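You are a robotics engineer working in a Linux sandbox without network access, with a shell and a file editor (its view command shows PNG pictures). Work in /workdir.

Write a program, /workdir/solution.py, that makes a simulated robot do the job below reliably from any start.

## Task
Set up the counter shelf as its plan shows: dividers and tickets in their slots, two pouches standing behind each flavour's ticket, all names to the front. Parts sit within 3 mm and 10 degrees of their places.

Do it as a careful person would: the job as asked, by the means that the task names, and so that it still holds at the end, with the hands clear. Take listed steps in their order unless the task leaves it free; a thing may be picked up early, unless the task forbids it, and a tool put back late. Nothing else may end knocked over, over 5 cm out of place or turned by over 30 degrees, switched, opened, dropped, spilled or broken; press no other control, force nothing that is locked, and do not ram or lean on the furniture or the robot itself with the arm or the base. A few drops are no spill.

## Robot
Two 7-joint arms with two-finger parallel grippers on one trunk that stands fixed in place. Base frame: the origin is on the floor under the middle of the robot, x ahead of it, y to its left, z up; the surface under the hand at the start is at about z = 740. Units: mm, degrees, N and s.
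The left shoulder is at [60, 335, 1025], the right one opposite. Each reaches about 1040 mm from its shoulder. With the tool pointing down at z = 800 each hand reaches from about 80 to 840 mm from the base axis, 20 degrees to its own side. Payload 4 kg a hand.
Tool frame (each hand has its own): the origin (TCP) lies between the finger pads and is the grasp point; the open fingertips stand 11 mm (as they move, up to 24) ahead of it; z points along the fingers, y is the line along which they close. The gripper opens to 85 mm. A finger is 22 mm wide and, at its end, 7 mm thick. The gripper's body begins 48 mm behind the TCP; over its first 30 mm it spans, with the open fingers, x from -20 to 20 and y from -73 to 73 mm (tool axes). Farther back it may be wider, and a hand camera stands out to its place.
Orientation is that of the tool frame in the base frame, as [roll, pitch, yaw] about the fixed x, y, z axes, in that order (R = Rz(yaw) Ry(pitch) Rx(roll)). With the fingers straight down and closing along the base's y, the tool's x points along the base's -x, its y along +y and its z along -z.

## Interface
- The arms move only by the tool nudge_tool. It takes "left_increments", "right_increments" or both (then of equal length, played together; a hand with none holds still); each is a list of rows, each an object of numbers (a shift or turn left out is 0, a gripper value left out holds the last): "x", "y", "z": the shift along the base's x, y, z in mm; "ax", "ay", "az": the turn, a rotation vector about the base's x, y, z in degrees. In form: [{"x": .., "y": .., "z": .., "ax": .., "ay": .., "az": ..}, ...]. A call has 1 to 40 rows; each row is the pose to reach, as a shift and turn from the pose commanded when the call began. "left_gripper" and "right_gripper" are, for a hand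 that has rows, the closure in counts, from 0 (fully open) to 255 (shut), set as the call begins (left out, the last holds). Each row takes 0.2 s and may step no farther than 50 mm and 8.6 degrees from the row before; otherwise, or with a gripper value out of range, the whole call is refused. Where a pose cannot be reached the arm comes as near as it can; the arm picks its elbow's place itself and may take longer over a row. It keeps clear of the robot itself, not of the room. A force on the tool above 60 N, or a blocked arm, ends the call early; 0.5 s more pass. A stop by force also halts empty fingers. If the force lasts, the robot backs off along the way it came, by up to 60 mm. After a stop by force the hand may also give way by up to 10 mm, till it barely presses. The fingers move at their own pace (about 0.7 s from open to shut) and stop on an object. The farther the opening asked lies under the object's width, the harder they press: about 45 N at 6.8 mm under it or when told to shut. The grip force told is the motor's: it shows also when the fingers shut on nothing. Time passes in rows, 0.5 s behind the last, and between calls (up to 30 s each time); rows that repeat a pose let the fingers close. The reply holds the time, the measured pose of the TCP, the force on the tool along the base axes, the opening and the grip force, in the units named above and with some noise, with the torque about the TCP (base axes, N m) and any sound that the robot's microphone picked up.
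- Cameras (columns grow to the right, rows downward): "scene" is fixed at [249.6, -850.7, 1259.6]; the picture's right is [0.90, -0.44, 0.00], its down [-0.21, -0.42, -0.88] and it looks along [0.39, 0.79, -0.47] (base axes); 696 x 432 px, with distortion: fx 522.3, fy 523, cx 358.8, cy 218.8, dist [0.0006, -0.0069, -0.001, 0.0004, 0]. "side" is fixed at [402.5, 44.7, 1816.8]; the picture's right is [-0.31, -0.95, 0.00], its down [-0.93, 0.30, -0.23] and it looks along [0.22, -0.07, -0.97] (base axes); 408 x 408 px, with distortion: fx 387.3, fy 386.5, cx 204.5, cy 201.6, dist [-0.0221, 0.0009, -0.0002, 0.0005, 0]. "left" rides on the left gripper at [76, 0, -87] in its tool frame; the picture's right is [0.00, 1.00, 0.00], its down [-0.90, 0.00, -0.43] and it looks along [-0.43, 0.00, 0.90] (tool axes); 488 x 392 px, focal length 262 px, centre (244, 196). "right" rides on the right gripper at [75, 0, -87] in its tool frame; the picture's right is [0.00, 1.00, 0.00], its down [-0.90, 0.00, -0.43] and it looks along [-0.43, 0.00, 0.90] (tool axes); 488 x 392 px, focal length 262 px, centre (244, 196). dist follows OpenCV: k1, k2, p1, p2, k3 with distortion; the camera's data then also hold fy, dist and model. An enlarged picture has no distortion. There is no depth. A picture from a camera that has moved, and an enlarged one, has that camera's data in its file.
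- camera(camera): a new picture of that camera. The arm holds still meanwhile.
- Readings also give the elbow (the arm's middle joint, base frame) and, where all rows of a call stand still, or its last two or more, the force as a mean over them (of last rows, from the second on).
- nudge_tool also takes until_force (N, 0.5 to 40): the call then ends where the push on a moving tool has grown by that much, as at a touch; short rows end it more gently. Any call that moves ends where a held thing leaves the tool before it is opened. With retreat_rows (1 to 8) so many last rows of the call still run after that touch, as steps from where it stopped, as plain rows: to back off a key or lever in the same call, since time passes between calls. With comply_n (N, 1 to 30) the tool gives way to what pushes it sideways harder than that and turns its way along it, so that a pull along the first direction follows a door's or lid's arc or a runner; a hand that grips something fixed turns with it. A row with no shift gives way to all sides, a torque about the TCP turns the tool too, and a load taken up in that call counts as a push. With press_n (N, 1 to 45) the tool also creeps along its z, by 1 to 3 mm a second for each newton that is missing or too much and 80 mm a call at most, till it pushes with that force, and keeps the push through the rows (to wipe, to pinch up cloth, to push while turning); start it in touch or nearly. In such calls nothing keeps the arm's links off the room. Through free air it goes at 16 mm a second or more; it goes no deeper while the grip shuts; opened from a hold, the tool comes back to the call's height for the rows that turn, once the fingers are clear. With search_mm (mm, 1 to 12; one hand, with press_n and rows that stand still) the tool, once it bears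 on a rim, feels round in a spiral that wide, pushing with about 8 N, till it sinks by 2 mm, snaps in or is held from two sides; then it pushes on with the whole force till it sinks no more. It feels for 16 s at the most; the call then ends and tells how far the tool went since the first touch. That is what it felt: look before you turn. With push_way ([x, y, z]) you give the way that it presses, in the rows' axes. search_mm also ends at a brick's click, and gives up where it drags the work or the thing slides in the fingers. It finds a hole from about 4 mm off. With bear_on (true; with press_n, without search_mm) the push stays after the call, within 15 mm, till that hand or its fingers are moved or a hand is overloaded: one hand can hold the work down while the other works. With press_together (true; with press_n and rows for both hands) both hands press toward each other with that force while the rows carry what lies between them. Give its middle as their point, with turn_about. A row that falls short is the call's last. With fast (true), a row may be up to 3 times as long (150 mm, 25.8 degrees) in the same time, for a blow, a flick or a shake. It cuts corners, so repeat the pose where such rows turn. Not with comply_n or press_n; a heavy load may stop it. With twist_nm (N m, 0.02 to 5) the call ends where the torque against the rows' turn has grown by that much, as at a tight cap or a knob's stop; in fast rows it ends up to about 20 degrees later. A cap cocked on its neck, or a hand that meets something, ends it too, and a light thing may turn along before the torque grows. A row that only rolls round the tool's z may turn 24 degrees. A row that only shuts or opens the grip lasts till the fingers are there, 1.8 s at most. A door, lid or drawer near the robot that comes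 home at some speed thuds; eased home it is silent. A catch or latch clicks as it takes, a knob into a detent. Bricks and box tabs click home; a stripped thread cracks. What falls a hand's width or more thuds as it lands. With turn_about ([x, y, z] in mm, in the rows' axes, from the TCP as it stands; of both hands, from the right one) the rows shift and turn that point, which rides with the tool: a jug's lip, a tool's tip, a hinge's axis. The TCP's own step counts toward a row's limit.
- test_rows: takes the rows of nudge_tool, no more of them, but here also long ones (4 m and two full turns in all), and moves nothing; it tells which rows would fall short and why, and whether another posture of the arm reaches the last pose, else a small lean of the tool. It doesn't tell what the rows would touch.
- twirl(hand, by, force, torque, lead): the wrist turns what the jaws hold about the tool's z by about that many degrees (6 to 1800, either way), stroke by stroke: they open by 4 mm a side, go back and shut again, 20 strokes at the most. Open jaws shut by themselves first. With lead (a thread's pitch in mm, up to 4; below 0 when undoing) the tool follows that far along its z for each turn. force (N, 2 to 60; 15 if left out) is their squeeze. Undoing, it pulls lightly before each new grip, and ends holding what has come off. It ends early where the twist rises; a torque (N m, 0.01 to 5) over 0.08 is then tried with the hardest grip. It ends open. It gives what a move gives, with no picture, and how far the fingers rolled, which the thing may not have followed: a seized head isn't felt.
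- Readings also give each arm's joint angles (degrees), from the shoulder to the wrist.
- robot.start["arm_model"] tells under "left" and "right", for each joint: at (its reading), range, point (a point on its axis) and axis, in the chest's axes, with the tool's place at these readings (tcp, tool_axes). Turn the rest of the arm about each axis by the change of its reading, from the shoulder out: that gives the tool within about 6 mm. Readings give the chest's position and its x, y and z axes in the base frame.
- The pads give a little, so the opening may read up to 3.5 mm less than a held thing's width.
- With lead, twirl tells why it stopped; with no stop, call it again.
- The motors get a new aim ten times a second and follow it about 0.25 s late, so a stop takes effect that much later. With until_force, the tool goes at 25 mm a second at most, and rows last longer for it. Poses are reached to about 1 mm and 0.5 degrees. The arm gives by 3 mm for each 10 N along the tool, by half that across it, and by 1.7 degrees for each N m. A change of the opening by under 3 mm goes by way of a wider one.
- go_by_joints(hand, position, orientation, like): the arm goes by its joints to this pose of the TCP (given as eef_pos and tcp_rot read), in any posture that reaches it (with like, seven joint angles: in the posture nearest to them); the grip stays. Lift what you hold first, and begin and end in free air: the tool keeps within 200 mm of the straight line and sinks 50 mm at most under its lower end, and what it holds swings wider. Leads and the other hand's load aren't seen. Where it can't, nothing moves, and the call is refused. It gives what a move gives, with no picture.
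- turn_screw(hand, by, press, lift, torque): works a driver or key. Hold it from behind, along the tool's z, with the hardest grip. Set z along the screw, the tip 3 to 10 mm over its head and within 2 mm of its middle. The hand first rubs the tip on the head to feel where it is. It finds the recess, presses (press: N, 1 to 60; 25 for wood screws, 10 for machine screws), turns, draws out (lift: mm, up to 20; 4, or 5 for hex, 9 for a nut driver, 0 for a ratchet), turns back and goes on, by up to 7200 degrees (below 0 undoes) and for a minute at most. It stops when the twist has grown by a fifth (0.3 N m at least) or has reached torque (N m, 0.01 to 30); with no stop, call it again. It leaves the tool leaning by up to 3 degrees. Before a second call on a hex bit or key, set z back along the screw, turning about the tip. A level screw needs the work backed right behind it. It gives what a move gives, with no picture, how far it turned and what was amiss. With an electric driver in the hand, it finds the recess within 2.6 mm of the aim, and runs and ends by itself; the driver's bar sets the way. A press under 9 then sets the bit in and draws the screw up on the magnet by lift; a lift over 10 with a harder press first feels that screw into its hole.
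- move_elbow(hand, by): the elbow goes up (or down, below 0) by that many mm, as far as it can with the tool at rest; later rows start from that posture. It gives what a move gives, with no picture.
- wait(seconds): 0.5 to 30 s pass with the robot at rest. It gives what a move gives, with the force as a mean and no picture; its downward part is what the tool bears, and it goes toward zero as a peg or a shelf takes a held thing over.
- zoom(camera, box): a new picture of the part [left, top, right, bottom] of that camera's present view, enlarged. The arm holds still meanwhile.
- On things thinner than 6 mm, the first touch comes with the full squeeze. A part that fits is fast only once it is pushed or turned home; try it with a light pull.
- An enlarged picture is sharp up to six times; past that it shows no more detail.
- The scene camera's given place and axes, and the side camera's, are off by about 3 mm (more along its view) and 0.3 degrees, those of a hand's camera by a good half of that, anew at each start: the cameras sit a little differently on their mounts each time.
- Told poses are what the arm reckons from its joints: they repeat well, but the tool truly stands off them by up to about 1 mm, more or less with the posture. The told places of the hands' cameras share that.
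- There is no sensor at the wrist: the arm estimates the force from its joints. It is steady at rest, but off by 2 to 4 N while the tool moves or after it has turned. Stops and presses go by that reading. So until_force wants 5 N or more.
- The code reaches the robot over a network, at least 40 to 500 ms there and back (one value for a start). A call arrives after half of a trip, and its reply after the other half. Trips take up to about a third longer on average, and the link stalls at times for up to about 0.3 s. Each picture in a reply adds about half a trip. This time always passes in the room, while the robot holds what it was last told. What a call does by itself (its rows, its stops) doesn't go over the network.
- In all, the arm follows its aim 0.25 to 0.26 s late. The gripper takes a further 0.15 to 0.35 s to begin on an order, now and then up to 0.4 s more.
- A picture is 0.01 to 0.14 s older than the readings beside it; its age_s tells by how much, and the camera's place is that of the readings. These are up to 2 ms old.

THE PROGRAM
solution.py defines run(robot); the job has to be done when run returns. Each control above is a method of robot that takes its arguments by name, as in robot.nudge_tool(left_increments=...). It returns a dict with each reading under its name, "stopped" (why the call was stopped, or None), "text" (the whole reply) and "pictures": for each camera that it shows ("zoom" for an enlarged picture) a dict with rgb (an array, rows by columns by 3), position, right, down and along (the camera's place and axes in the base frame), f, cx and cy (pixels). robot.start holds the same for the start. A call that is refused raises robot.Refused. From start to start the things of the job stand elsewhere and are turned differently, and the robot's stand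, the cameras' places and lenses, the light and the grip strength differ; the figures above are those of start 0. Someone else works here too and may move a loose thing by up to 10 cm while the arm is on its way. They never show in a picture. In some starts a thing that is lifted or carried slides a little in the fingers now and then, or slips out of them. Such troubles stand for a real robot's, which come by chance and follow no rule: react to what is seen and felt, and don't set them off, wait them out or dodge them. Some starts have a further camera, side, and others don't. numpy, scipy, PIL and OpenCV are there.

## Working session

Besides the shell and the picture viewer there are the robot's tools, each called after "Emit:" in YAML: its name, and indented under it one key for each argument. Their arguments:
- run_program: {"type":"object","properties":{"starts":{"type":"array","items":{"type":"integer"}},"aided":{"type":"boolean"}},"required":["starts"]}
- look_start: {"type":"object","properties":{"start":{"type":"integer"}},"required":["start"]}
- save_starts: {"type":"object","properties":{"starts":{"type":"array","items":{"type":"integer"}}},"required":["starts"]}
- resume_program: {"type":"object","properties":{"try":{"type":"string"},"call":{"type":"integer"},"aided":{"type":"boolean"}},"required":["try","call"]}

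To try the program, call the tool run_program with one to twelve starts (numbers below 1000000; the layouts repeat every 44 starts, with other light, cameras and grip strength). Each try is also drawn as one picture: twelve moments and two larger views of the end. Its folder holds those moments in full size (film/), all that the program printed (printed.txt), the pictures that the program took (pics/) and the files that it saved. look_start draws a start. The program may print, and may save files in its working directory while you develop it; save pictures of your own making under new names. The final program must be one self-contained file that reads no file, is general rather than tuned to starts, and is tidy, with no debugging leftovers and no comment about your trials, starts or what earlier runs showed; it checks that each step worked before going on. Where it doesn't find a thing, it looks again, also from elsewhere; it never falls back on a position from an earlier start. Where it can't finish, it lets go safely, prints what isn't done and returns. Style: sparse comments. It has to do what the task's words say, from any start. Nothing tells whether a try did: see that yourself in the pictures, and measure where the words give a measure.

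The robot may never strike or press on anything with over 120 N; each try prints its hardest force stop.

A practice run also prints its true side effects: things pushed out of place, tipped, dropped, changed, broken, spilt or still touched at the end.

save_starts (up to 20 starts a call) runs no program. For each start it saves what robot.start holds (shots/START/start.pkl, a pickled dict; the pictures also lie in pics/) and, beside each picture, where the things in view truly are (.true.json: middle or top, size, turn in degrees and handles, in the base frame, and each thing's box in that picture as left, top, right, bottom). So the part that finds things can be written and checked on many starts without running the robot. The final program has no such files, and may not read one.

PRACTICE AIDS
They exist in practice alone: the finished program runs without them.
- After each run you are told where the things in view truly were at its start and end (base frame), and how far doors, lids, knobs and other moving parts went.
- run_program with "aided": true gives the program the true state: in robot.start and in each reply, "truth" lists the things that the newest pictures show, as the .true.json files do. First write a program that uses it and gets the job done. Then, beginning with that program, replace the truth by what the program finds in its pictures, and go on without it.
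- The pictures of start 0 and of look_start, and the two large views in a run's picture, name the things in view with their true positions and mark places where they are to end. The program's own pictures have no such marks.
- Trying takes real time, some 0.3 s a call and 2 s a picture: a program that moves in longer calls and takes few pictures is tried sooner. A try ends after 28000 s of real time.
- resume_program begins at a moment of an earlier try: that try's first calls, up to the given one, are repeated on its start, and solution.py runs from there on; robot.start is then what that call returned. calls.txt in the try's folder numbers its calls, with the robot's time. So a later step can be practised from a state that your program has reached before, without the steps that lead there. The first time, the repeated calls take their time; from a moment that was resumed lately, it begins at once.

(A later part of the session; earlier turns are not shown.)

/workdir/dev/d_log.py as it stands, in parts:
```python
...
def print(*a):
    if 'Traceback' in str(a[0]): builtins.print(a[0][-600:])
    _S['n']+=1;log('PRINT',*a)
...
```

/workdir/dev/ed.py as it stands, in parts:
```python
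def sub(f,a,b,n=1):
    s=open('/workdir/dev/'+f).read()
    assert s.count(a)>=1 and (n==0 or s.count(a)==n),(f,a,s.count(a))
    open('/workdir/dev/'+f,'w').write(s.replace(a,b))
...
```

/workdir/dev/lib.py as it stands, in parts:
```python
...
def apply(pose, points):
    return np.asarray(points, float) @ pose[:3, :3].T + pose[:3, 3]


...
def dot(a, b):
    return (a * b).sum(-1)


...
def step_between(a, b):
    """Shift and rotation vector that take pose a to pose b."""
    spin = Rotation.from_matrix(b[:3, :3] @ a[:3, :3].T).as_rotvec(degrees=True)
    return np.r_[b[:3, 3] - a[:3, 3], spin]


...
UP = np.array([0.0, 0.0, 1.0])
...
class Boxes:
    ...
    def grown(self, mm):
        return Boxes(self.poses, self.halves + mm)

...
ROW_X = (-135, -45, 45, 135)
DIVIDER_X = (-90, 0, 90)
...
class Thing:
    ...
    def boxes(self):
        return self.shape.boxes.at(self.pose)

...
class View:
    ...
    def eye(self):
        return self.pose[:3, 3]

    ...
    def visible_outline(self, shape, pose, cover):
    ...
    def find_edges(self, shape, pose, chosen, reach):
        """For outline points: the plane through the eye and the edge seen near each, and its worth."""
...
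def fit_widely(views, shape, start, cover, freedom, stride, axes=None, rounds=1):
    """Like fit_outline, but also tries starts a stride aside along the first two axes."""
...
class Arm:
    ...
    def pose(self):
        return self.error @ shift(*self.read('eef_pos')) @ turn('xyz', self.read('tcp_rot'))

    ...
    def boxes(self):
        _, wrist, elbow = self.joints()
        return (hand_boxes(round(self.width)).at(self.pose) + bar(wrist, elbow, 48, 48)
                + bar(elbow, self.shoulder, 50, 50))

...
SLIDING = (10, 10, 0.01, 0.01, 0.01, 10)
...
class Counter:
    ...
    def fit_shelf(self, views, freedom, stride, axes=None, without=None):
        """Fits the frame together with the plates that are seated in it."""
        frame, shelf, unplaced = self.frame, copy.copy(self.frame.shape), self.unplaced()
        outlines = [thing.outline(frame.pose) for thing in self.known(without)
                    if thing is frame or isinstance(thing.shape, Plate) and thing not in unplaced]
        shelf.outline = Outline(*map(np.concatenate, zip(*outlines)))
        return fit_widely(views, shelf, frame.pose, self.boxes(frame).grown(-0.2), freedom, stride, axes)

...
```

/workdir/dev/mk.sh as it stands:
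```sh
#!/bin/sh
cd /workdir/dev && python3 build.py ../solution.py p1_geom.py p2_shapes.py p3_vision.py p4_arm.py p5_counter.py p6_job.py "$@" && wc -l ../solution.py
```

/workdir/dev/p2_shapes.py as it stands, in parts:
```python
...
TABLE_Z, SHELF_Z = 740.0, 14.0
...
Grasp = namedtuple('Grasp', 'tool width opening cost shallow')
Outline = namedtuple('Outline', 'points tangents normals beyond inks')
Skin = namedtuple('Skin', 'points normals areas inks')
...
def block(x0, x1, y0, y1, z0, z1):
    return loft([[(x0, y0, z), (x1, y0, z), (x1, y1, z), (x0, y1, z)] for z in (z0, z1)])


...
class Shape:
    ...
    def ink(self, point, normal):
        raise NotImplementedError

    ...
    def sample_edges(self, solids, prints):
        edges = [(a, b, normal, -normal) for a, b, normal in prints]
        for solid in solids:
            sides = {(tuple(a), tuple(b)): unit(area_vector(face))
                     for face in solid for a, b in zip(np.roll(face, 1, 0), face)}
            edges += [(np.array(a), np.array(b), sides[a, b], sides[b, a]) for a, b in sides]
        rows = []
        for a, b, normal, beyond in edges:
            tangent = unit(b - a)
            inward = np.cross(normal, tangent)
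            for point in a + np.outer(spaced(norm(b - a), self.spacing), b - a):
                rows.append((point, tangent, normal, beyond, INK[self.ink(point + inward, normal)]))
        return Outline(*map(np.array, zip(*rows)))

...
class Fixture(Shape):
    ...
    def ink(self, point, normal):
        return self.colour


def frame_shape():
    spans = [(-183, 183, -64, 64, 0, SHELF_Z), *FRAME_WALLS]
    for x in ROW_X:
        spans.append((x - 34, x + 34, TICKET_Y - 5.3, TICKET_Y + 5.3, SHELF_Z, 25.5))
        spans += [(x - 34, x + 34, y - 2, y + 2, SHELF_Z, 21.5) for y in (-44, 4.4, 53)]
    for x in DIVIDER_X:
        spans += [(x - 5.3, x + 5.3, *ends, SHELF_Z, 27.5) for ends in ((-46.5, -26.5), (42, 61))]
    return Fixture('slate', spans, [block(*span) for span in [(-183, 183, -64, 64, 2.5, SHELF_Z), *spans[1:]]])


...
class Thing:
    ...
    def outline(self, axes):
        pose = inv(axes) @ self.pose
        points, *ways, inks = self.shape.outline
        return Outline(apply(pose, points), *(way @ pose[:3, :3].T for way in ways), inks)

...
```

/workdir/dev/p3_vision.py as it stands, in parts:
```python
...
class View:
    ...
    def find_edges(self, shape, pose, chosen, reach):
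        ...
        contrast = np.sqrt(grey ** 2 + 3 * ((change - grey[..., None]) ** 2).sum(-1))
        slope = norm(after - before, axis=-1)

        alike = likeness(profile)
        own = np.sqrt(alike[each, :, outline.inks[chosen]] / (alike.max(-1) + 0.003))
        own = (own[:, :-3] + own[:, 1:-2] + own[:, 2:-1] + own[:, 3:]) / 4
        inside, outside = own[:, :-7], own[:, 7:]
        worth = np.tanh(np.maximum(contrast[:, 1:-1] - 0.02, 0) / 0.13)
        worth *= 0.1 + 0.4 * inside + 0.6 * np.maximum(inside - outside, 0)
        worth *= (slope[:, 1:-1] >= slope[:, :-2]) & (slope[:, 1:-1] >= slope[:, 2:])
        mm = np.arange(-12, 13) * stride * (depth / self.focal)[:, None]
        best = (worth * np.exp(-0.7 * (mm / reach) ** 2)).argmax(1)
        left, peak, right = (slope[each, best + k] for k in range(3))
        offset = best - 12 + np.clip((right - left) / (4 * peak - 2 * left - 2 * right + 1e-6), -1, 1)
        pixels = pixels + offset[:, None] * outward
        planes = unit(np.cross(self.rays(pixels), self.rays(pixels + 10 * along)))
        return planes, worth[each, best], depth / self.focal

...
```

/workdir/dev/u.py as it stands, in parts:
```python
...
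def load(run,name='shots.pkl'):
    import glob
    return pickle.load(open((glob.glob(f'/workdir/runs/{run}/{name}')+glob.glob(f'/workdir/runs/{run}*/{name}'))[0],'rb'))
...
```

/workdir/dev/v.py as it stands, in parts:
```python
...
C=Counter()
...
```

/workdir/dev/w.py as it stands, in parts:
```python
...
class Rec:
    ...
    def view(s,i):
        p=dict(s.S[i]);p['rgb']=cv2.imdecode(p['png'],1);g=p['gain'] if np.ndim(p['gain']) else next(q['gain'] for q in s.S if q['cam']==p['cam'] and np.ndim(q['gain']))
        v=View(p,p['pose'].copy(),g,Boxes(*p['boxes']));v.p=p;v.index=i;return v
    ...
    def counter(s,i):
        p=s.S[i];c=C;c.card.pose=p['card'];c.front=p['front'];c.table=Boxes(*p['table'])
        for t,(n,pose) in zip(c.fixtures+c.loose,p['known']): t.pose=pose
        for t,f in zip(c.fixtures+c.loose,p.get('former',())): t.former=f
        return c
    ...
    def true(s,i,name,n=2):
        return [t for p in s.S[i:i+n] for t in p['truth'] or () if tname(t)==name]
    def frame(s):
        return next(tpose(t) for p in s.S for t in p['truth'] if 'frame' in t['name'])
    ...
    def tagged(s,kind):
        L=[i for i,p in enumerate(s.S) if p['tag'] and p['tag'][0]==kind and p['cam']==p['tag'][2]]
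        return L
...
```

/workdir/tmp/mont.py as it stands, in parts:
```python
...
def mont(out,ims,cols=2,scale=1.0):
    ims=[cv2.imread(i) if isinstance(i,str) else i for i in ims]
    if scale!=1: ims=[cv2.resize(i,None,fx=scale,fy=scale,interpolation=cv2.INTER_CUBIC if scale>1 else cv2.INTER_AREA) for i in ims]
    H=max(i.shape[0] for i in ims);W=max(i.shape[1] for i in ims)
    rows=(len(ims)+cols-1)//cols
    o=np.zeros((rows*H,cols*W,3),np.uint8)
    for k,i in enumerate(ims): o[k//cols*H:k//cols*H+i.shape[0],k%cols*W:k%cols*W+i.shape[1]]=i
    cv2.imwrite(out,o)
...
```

View /workdir/tmp/a.png

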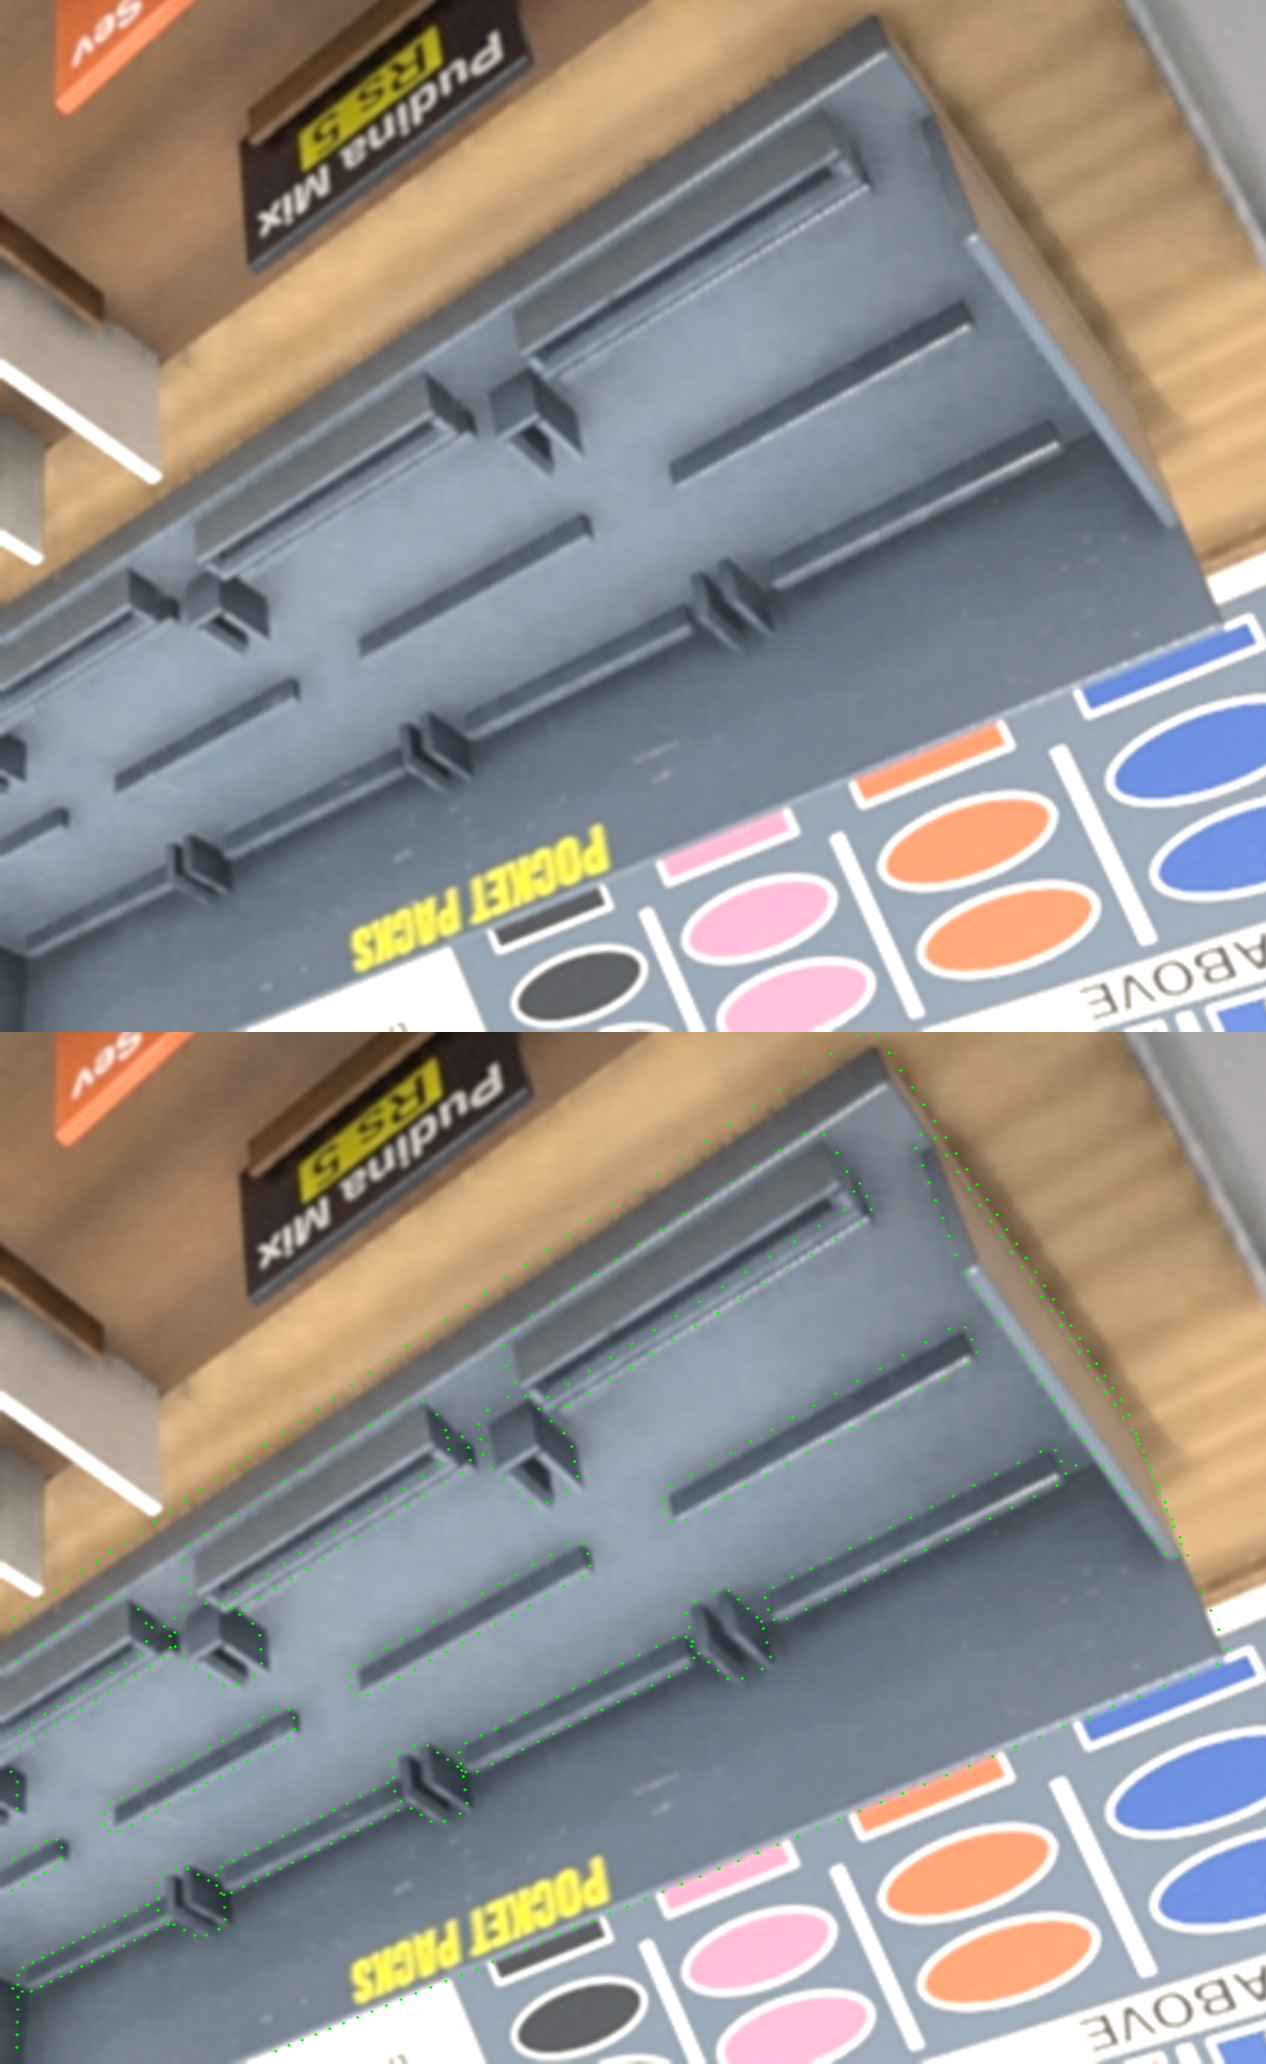

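```bash
cd /workdir/dev && cat > t58.py <<'E'
from w import *
ims=[]
R=Rec('015_start17');F=R.frame()
L=[i for i in R.tagged('load') if R.S[i]['tag'][1]<7]
print([(i,R.S[i]['tag'][1],round(R.S[i]['f']),round(R.S[i+1]['f'])) for i in L])
for i in (L[0]+1,L[3]+1,L[3],L[9]+1):
    v=R.view(i)
    ims.append(cv2.resize(np.clip(255*(v.rgb[...,::-1]/170)**.8,0,255).astype('u1'),None,fx=1.6,fy=1.6,interpolation=cv2.INTER_CUBIC))
mont('/workdir/tmp/a.png',ims,2)
E
python3 t58.py
```

```text
[(32, 1, 271, 953), (34, 1, 272, 1047), (36, 1, 272, 1064), (44, 0, 266, 855), (46, 0, 275, 946), (48, 0, 275, 968), (56, 2, 268, 946), (58, 2, 269, 1036), (60, 2, 269, 1047), (86, 3, 342, 1140), (88, 3, 330, 1172), (90, 3, 330, 1183), (92, 3, 336, 1179), (94, 3, 330, 1205), (102, 4, 344, 1006), (104, 4, 335, 1047), (106, 4, 333, 1058), (114, 5, 347, 1014), (116, 5, 334, 1056), (118, 5, 351, 1069), (126, 6, 348, 1140), (128, 6, 348, 1179), (130, 6, 348, 1205)]
```

View /workdir/tmp/a.png

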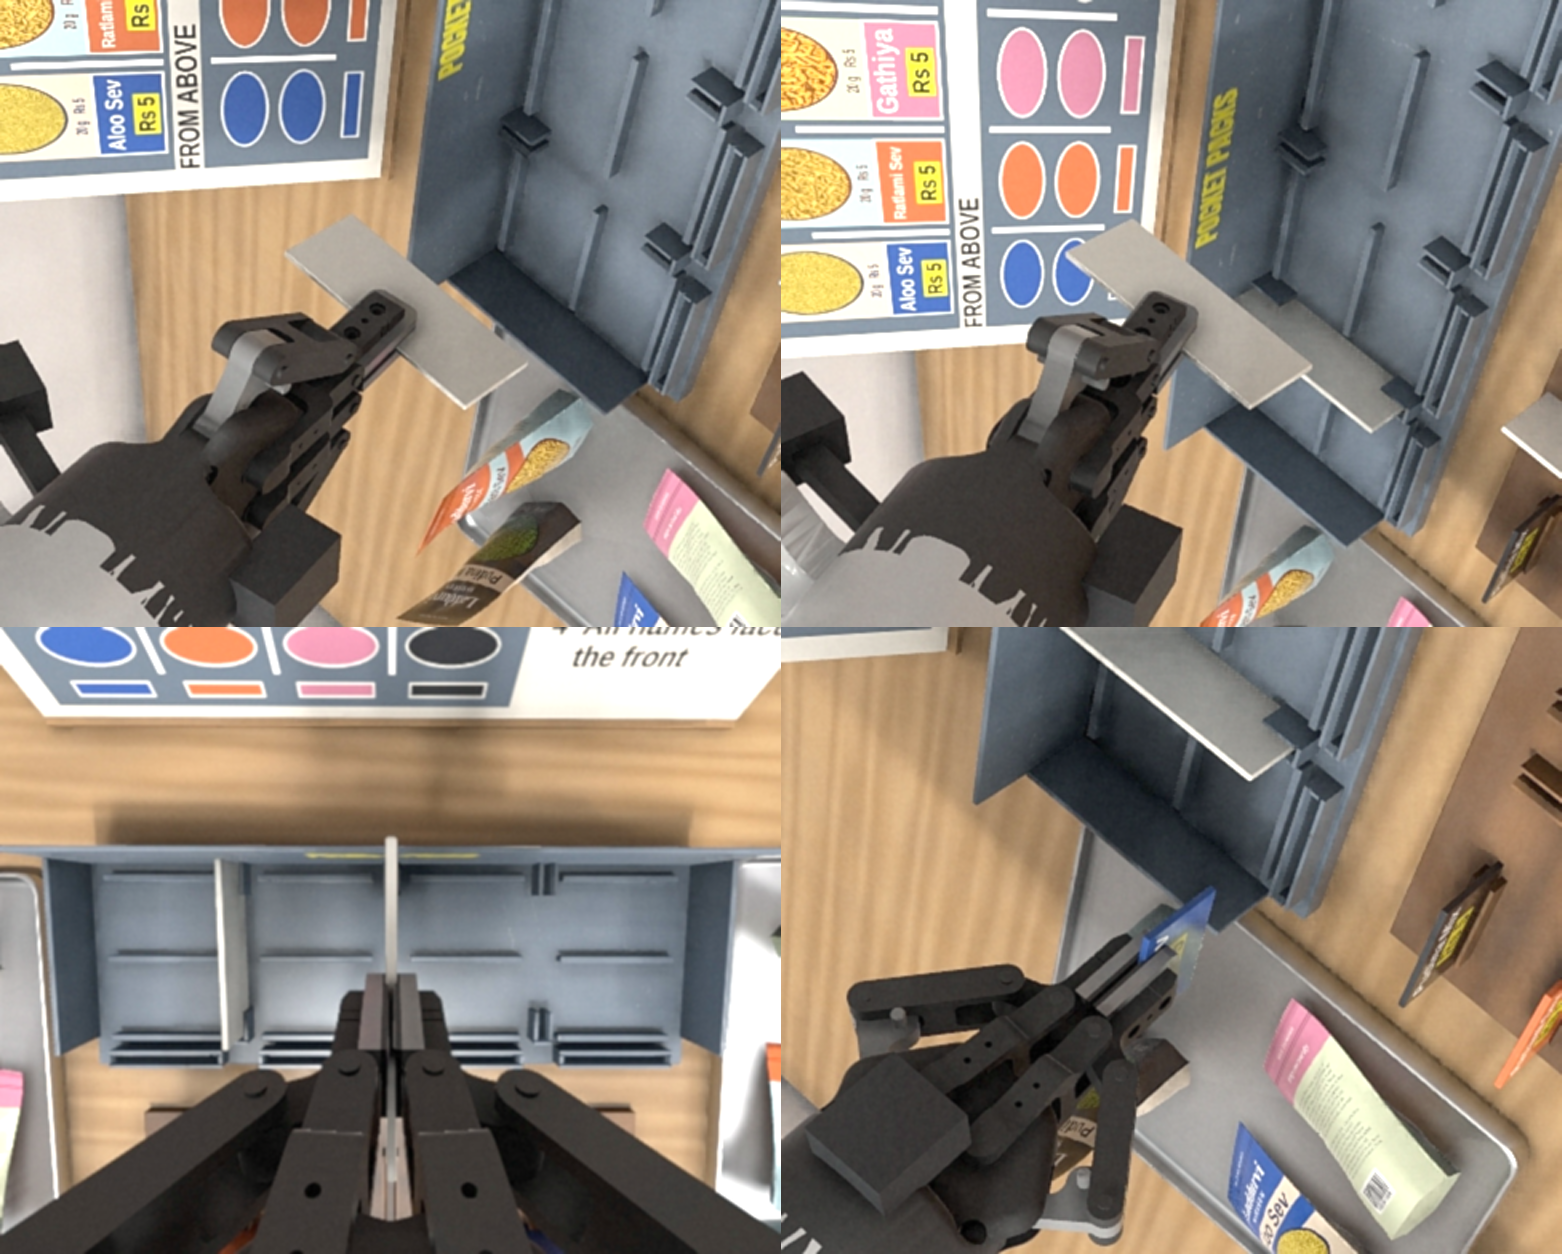

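```bash
cd /workdir/dev && cat ed.py; python3 - <<'E'
from ed import *
sub('p3_vision.py',"""        worth *= 0.1 + 0.4 * inside + 0.6 * np.maximum(inside - outside, 0)
""","""        as_shaded = grey[:, 1:-1] * outline.shading[chosen, None] <= 0
        worth *= (0.1 + 0.4 * inside) * as_shaded + 0.6 * np.maximum(inside - outside, 0)
""")
sub('p2_shapes.py',"'points tangents normals beyond inks'","'points tangents normals beyond inks shading'")
sub('p2_shapes.py',"INK[self.ink(point + inward, normal)]))\n        return Outline","INK[self.ink(point + inward, normal)], 0))\n        return Outline")
sub('p2_shapes.py',"""        points, *ways, inks = self.shape.outline
        return Outline(apply(pose, points), *(way @ pose[:3, :3].T for way in ways), inks)""","""        points, *ways, inks, shading = self.shape.outline
        return Outline(apply(pose, points), *(way @ pose[:3, :3].T for way in ways), inks, shading)""")
sub('p2_shapes.py',"""    return Fixture('slate', spans, [block(*span) for span in [(-183, 183, -64, 64, 2.5, SHELF_Z), *spans[1:]]])
""","""    frame = Fixture('slate', spans, [block(*span) for span in [(-183, 183, -64, 64, 2.5, SHELF_Z), *spans[1:]]])
    tops = frame.outline.normals[:, 2] > 0.5
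    frame.outline.beyond[tops], frame.outline.shading[:] = -UP, np.where(tops, 1, -1)
    return frame
""")
E
cat > t59.py <<'E'
# single-view frame fits from the survey
from w import *
I=[2,3,4,5,6,7,8,9,12,13,14,15,26,27];A=[]
for n in sys.argv[1:]:
    R=Rec(n);F=R.frame();c=R.counter(29);E=[]
    for i in I:
        fit=c.fit_shelf([R.view(i)],SLIDING,4);E.append((*step_between(F,fit.pose)[[0,1,5]],fit.support,fit.count))
    A.append(E)
A=np.array(A)
for k,i in enumerate(I): print(i,'x',A[:,k,0].round(1),'y',A[:,k,1].round(1),'yaw',A[:,k,2].round(2),'sup %.2f n%d'%tuple(A[:,k,3:].mean(0)))
E
time python3 t59.py 015_start11 015_start12 015_start13 015_start17 015_start20
```

```text
def sub(f,a,b,n=1):
    s=open('/workdir/dev/'+f).read()
    assert s.count(a)>=1 and (n==0 or s.count(a)==n),(f,a,s.count(a))
    open('/workdir/dev/'+f,'w').write(s.replace(a,b))
def cut(f,a,b,new):
    """replace from the start of a up to the start of b (None: the end)"""
    s=open('/workdir/dev/'+f).read()
    assert s.count(a)==1,(f,a,s.count(a))
    i=s.index(a); j=len(s) if b is None else s.index(b,i+1)
    open('/workdir/dev/'+f,'w').write(s[:i]+new+s[j:])
2 x [-1.2 -3.2  1.2 -5.2 -1.4] y [ 1.5 -0.2 -0.7 -0.6  1.3] yaw [0.52 0.24 0.26 0.04 0.56] sup 0.49 n1417
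3 x [-1.6 -0.2 -2.5 -1.7 -1.3] y [-0.   1.5  0.1 -0.9  1.7] yaw [ 0.22  0.   -0.31  0.18  0.34] sup 0.54 n1421
4 x [-0.9 -2.  -0.2 -3.5 -0.8] y [-0.3  0.2 -0.9  0.9  0.7] yaw [ 0.36  0.04  0.01 -0.49  0.48] sup 0.59 n1036
5 x [-1.8 -2.3 -3.1  0.3 -2.1] y [ 1.3  1.3 -0.6  1.1  1.1] yaw [ 0.34  0.21 -0.27  0.25  0.53] sup 0.66 n1019
6 x [-0.9 -1.8 -0.  -3.3 -0.8] y [-0.3  0.2 -1.   1.3  0.8] yaw [ 0.36  0.11  0.04 -0.51  0.47] sup 0.63 n1034
7 x [-1.6 -2.  -2.8  0.5 -1.9] y [ 1.5  1.8 -1.2  1.2  1.3] yaw [ 0.35  0.24 -0.09  0.3   0.62] sup 0.74 n510
8 x [-1.2 -1.9 -0.9 -0.7 -1.4] y [ 0.6  1.  -1.2  3.4  1. ] yaw [ 0.3  -0.05 -0.22 -0.2   0.35] sup 0.72 n505
9 x [-1.4 -1.9 -2.1 -0.2 -1.6] y [ 1.   0.9 -0.4  1.1  0.9] yaw [ 0.23  0.15 -0.31  0.29  0.41] sup 0.71 n1027
12 x [-1.3 -2.5  1.  -6.4 -2.3] y [ 0.6 -0.3 -0.3 -1.2  0.6] yaw [ 0.39  0.14  0.18 -0.56  0.42] sup 0.67 n1095
13 x [-1.2 -0.2 -3.6 -2.1 -0.1] y [-0.4  1.4 -1.  -0.1  2.3] yaw [ 0.28  0.01 -0.29  0.33  0.42] sup 0.75 n877
14 x [-1.2 -1.3  0.9  1.3 -1.2] y [ 0.7  0.9 -1.4  0.8  0.9] yaw [ 0.43  0.19  0.12 -0.17  0.4 ] sup 0.74 n868
15 x [-1.5 -2.2 -1.6 -0.5 -1.3] y [ 0.8  0.9 -0.6  1.2  1. ] yaw [ 0.33  0.13 -0.4   0.39  0.45] sup 0.73 n1077
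26 x [-0.4 -3.2  0.5 -4.7 -1.8] y [ 0.3  0.2 -0.9 -0.4  1.8] yaw [ 0.47  0.13  0.11 -0.3   0.43] sup 0.68 n1423
27 x [-1.9 -1.5 -3.5  0.4 -2.4] y [ 0.9  2.3 -0.4 -0.6  1.6] yaw [ 0.27  0.08 -0.16  0.23  0.51] sup 0.71 n1381
real	0m26.567s
user	0m26.624s
sys	0m0.692s
```

```bash
cd /workdir/dev && python3 - <<'E'
from w import *
for n in (11,12,13,17,20):
    R=Rec('015_start%d'%n)
    print(next(t for p in R.S for t in p['truth'] if 'frame' in t['name']))
E
grep -h FINAL ../runs/015_start12/log.txt ../runs/015_start13/log.txt; ls ../runs/015_start13; cat ../runs/015_start13/printed.txt | tail -5
```

```text
{'name': 'counter shelf frame', 'centre': [742.0, 75.0, 777.0], 'size': [366.0, 128.0, 75.0], 'yaw': -91.0, 'tilt': 0, 'foot_top_z': [740.0, 815.0]}
{'name': 'counter shelf frame', 'centre': [693.0, -31.0, 777.0], 'size': [366.0, 128.0, 75.0], 'yaw': -89.0, 'tilt': 0, 'foot_top_z': [740.0, 815.0]}
{'name': 'counter shelf frame', 'centre': [648.0, 30.0, 777.0], 'size': [366.0, 128.0, 75.0], 'yaw': -90.0, 'tilt': 0, 'foot_top_z': [740.0, 815.0]}
{'name': 'counter shelf frame', 'centre': [748.0, -20.0, 777.0], 'size': [366.0, 128.0, 75.0], 'yaw': -90.0, 'tilt': 0, 'foot_top_z': [740.0, 815.0]}
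{'name': 'counter shelf frame', 'centre': [691.0, -75.0, 777.0], 'size': [366.0, 128.0, 75.0], 'yaw': -90.0, 'tilt': 0, 'foot_top_z': [740.0, 815.0]}
  FINAL divider [0.2 0.6 0] 0 0
  FINAL divider [-0.8 0 0] 1 0
  FINAL divider [-0.8 -0.6 0] 0 0
  FINAL aloo ticket [-1 -0.6 0] 0 0
  FINAL ratlami ticket [0 -0.2 0] 0 0
  FINAL gathiya ticket [-1 0.2 0] 0 0
  FINAL pudina ticket [-1 -0.3 0] 0 0
  FINAL aloo pouch [-1.5 -1.3 -0.2] 0 0
  FINAL ratlami pouch [-0.5 -0.9 0.8] -2 0
  FINAL gathiya pouch [-1.5 -2.5 -0.2] -4 0
  FINAL pudina pouch [-1.5 0 -0.2] 4 0
  FINAL aloo pouch [-0.4 -0.8 -0.2] 0 0
  FINAL ratlami pouch [-0.4 -1.4 0.8] 1 0
  FINAL gathiya pouch [-1.4 -1 -0.2] 2 0
  FINAL pudina pouch [-1.3 -0.5 -0.2] 1 0
  FINAL divider [1 0 0] 0 0
  FINAL divider [0 0 0] 0 0
  FINAL divider [1 0 0] 0 0
  FINAL aloo ticket [0 0 0] 0 0
  FINAL ratlami ticket [1 0 0] -1 0
  FINAL gathiya ticket [0 0 0] 0 0
  FINAL pudina ticket [0 0 0] -1 0
  FINAL aloo pouch [1 1.3 -0.2] -3 0
  FINAL ratlami pouch [2 0.3 0.8] 0 0
  FINAL gathiya pouch [1 -0.7 -0.2] -2 0
  FINAL pudina pouch [-1 -1.7 -0.2] 2 0
  FINAL aloo pouch [1 0.8 -0.2] -2 0
  FINAL ratlami pouch [1 0.8 0.8] 0 0
  FINAL gathiya pouch [1 -1.2 -0.2] 0 0
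  FINAL pudina pouch [-1 -3.2 -0.2] 2 0
calls.txt
film
film.png
log.txt
pics
printed.txt
shots.pkl
solution.py
VERDICT worst 3.4 1 bad: pudina mix pouch
```

```bash
cd /workdir/dev && cat > t60.py <<'E'
# per-edge residuals of the frame model
from w import *
from collections import defaultdict
G=defaultdict(list);sh=C.frame.shape;o=sh.outline;sup=[]
def key(k):
    p,t,n=o.points[k].copy(),abs(o.tangents[k]).argmax(),o.normals[k].copy()
    x=p[0]
    if abs(x)<175 and -63<p[1]<60.9+(p[2]<30)*.2:
        x=(x+22.5)%45-22.5 if min(abs(p[0]-d) for d in DIVIDER_X)<8 else p[0]-min(ROW_X,key=lambda r:abs(r-p[0]))
        kind='div' if min(abs(p[0]-d) for d in DIVIDER_X)<8 else 'row'
        if abs(p[1]-61)<.1 and t==0 and p[2]<15: kind='out'
    else: kind='out'
    if x<0: n[0]*=-1
    p[0]=abs(x)
    if t==1 and kind!='out': p[1]=min((-56,-44,4,53) if kind=='row' else (-36,52),key=lambda y:abs(y-p[1]))
    else: p[t]=0
    if abs(o.tangents[k]).max()<.99: p[2]=0
    return (kind,'xyz'[t],tuple(p.round(1).tolist()),tuple((n.round(1)+0).tolist()))
K=[key(k) for k in range(len(o.points))]
for n in sys.argv[1:]:
    R=Rec(n)
    I=[4,5,6,7,8,9,12,13,14,15]+[i+d for i in R.tagged('load')[:21:2] for d in (0,1)]
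    for i in I:
        c=R.counter(max(i,29));v=R.view(i);cover=c.boxes(c.frame).grown(2)
        fit=fit_widely([v],sh,c.frame.pose,cover,(3,3,3,.6,.6,.6),3,v.pose)
        if fit.count<300 or fit.support<.5: continue
        sup.append(fit.support)
        ch=v.visible_outline(sh,fit.pose,cover);pl,w,g=v.find_edges(sh,fit.pose,ch,2.5)
        miss=dot(apply(fit.pose,o.points[ch])-v.eye,pl);nl=pl@fit.pose[:3,:3]
        for k,m,a,ww in zip(ch,miss,nl,w): G[K[k]].append((m,*a,ww))
print(len(sup),np.mean(sup))
for k in sorted(G):
    A=np.array(G[k]);w=A[:,4];d=np.zeros(3)
    if len(A)<300: continue
    for _ in range(5):
        r=A[:,0]+A[:,1:4]@d;ww=w/(1+(r/1)**2)**2
        d=np.linalg.solve((A[:,1:4].T*ww)@A[:,1:4]+np.eye(3)*ww.sum()*.005,-(A[:,1:4].T*ww)@A[:,0])
    print(*k[:2],np.array(k[2]),'n',np.array(k[3]),len(A),'w%.2f'%w.mean(),'d',d.round(1),'sd %.1f'%np.sqrt((w*np.minimum(r**2,9)).sum()/w.sum()))
E
time python3 t60.py 015_start11 015_start12 015_start13 015_start17 015_start20 014_start10 014_start6 | tr -s ' '
```

```text
180 0.6986806973472659
div x [ 0. -46.5 14. ] n [ 0. -1. 0.] 379 w0.41 d [-0. 1.4 -0.5] sd 1.0
div x [ 0. -46.5 27.5] n [0. 0. 1.] 569 w0.44 d [0. 0.2 0.8] sd 0.5
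div x [ 0. -26.5 27.5] n [0. 0. 1.] 492 w0.07 d [-0. -0.3 -0.2] sd 1.3
div x [ 0. 42. 14.] n [ 0. -1. 0.] 433 w0.42 d [-0. 1.2 -0.3] sd 0.5
div x [ 0. 42. 27.5] n [0. 0. 1.] 477 w0.17 d [0. 0.1 0.8] sd 1.9
div x [ 0. 61. 27.5] n [0. 0. 1.] 410 w0.05 d [-0. 0.3 -2.2] sd 2.7
div y [ 5.3 -36. 14. ] n [1. 0. 0.] 1098 w0.46 d [ 0. -0. 0.3] sd 0.4
div y [ 5.3 -36. 27.5] n [0. 0. 1.] 2210 w0.36 d [-0. -0. 0.1] sd 0.8
div y [ 5.3 52. 14. ] n [1. 0. 0.] 1138 w0.36 d [-0. -0. 0.2] sd 0.6
div y [ 5.3 52. 27.5] n [0. 0. 1.] 2229 w0.42 d [-0.1 -0. 0.2] sd 0.7
div z [ 5.3 -46.5 0. ] n [ 0. -1. 0.] 765 w0.34 d [-0. 1.1 0.2] sd 1.9
div z [ 5.3 -26.5 0. ] n [1. 0. 0.] 887 w0.48 d [-0. -0.3 0. ] sd 0.4
div z [ 5.3 42. 0. ] n [ 0. -1. 0.] 615 w0.37 d [-0.1 1.5 0.1] sd 1.3
div z [ 5.3 61. 0. ] n [1. 0. 0.] 791 w0.31 d [-0. 0.3 0. ] sd 0.7
out x [ 0. -64. 2.5] n [ 0. -1. 0.] 4555 w0.20 d [-0. 0.3 0.3] sd 0.6
out x [ 0. -64. 14.] n [0. 0. 1.] 6343 w0.67 d [ 0. 0.3 -0.8] sd 0.4
out x [ 0. 61. 14.] n [ 0. -1. 0.] 3047 w0.33 d [-0. 0.8 -2.7] sd 2.0
out x [ 0. 61. 74.5] n [0. 0. 1.] 5998 w0.39 d [ 0. 0.3 -0.2] sd 0.6
out x [ 0. 64. 2.5] n [0. 1. 0.] 1259 w0.30 d [-0. -0.1 0.1] sd 1.1
out x [ 0. 64. 14.] n [0. 0. 1.] 1333 w0.50 d [-0. 0.1 -0.2] sd 0.9
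out x [ 0. 64. 14.] n [0. 1. 0.] 1212 w0.31 d [-0. -0.1 0.1] sd 1.1
out x [ 0. 64. 74.5] n [0. 0. 1.] 5980 w0.56 d [ 0. 0.1 -0. ] sd 0.6
out y [180. 0. 14.] n [-1. 0. 0.] 1720 w0.35 d [0.1 0. 0.3] sd 0.9
out y [180. 0. 48.] n [0. 0. 1.] 2450 w0.37 d [-0. -0. -0.3] sd 0.4
out y [183. 0. 2.5] n [1. 0. 0.] 1169 w0.46 d [-0.7 -0.2 6.8] sd 2.3
out y [183. 0. 14.] n [0. 0. 1.] 1347 w0.50 d [ 0.3 -0.1 -0.5] sd 2.0
out y [183. 0. 14.] n [1. 0. 0.] 991 w0.46 d [-0.1 -0.2 11.4] sd 1.5
out y [183. 0. 48.] n [0. 0. 1.] 2355 w0.62 d [ 0. -0. -0.5] sd 0.6
out z [180. -46. 0.] n [ 0. -1. 0.] 325 w0.11 d [0.2 2.8 0.1] sd 1.2
out z [180. 61. 0.] n [-1. 0. 0.] 393 w0.27 d [-0.1 0.1 0. ] sd 0.7
out z [183. -46. 0.] n [ 0. -1. 0.] 387 w0.87 d [-0.1 1.2 0. ] sd 0.6
out z [183. 61. 0.] n [1. 0. 0.] 310 w0.62 d [-0.1 -3.4 0.3] sd 1.2
out z [183. 64. 0.] n [1. 0. 0.] 623 w0.65 d [ 0. -1. 0.1] sd 1.2
row x [ 0. -61.3 14. ] n [ 0. -1. 0.] 4390 w0.48 d [-0. -1.8 2.2] sd 1.2
row x [ 0. -61.3 25.5] n [0. 0. 1.] 5364 w0.51 d [ 0. -0. 0.7] sd 1.1
row x [ 0. -50.7 14. ] n [0. 1. 0.] 500 w0.31 d [0. 2.1 2.4] sd 0.5
row x [ 0. -50.7 25.5] n [0. 0. 1.] 5114 w0.53 d [-0. 0.4 0.1] sd 0.5
row x [ 0. -46. 14.] n [ 0. -1. 0.] 1938 w0.29 d [0. 0.4 0.7] sd 1.9
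row x [ 0. -46. 21.5] n [0. 0. 1.] 5239 w0.55 d [-0. 0.1 0.3] sd 0.5
row x [ 0. -42. 14.] n [0. 1. 0.] 705 w0.47 d [-0. -0.1 -0. ] sd 1.1
row x [ 0. -42. 21.5] n [0. 0. 1.] 5316 w0.35 d [ 0. -0.2 -0.1] sd 0.9
row x [ 0. 2.4 14. ] n [ 0. -1. 0.] 4353 w0.31 d [-0. -0.5 0.9] sd 0.7
row x [ 0. 2.4 21.5] n [0. 0. 1.] 5591 w0.41 d [-0. 0.1 -0.4] sd 0.4
row x [ 0. 6.4 14. ] n [0. 1. 0.] 1208 w0.44 d [-0. -0. 0.6] sd 1.5
row x [ 0. 6.4 21.5] n [0. 0. 1.] 5591 w0.32 d [ 0. -0.5 -0.1] sd 0.5
row x [ 0. 51. 14.] n [ 0. -1. 0.] 3885 w0.31 d [ 0. -0.6 0.4] sd 0.7
row x [ 0. 51. 21.5] n [0. 0. 1.] 5119 w0.38 d [-0. -0.7 -0.3] sd 0.6
row x [ 0. 55. 14.] n [0. 1. 0.] 841 w0.28 d [ 0. -0.8 0. ] sd 2.0
row x [ 0. 55. 21.5] n [0. 0. 1.] 4915 w0.50 d [-0. -1.1 0.3] sd 0.5
row y [ 34. -56. 14.] n [1. 0. 0.] 680 w0.44 d [ 0.1 -0. 0.2] sd 0.5
row y [ 34. -56. 25.5] n [0. 0. 1.] 1401 w0.39 d [ 0. -0. 0.2] sd 0.5
row y [ 34. -44. 21.5] n [0. 0. 1.] 697 w0.50 d [ 0. -0. 0.1] sd 0.6
row y [34. 4. 14.] n [1. 0. 0.] 333 w0.44 d [-0. -0. 0.7] sd 0.3
row y [34. 4. 21.5] n [0. 0. 1.] 759 w0.32 d [-0. -0. 0.1] sd 0.5
row y [34. 53. 21.5] n [0. 0. 1.] 648 w0.53 d [-0.1 -0. 0. ] sd 1.0
row z [ 34. -61.3 0. ] n [ 0. -1. 0.] 623 w0.32 d [-0. 0.4 0.1] sd 1.7
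row z [ 34. -50.7 0. ] n [1. 0. 0.] 653 w0.27 d [0. 0.1 0.1] sd 2.0
row z [ 34. -46. 0.] n [ 0. -1. 0.] 468 w0.43 d [0.2 0.6 0.1] sd 2.2
row z [ 34. -42. 0.] n [1. 0. 0.] 323 w0.38 d [0.1 0.2 0.1] sd 1.3
row z [34. 2.4 0. ] n [ 0. -1. 0.] 740 w0.22 d [-0. 0.4 0. ] sd 1.0
row z [34. 6.4 0. ] n [1. 0. 0.] 530 w0.38 d [-0. -0.4 0. ] sd 0.7
row z [34. 51. 0.] n [ 0. -1. 0.] 657 w0.15 d [-0.1 0. 0.1] sd 2.1
real	0m51.664s
user	0m52.602s
sys	0m0.738s
```

```bash
cd /workdir && ls start0 start0/pics pics | head -40; ls runs/015_start13/film; python3 -c "
import pickle,json,glob
f=sorted(glob.glob('/workdir/shots/0/pics/*.true.json'))[0]
T=json.load(open(f));print(type(T));T=T if isinstance(T,list) else T.get('things',T)
print([ (t['name'],[k for k in t if k not in ('name','centre','size','yaw','tilt','foot_top_z','box')]) for t in T][:30])"
```

```text
pics:

start0:
pics

start0/pics:
000_left.json
000_left.png
000_right.json
000_right.png
000_scene.json
000_scene.png
000_side.json
000_side.png
00_0s.png
01_66s.png
02_149s.png
03_215s.png
04_302s.png
05_414s.png
06_577s.png
07_810s.png
08_1109s.png
09_1298s.png
10_1526s.png
11_1682s.png
<class 'dict'>
[('counter shelf frame', []), ('row divider', []), ('row divider', []), ('row divider', []), ('aloo sev ticket', []), ('small aloo sev pouch', []), ('small aloo sev pouch', []), ('ratlami sev ticket', []), ('small ratlami sev pouch', []), ('small ratlami sev pouch', []), ('gathiya ticket', []), ('small gathiya pouch', []), ('small gathiya pouch', []), ('pudina mix ticket', []), ('small pudina mix pouch', []), ('small pudina mix pouch', [])]
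```

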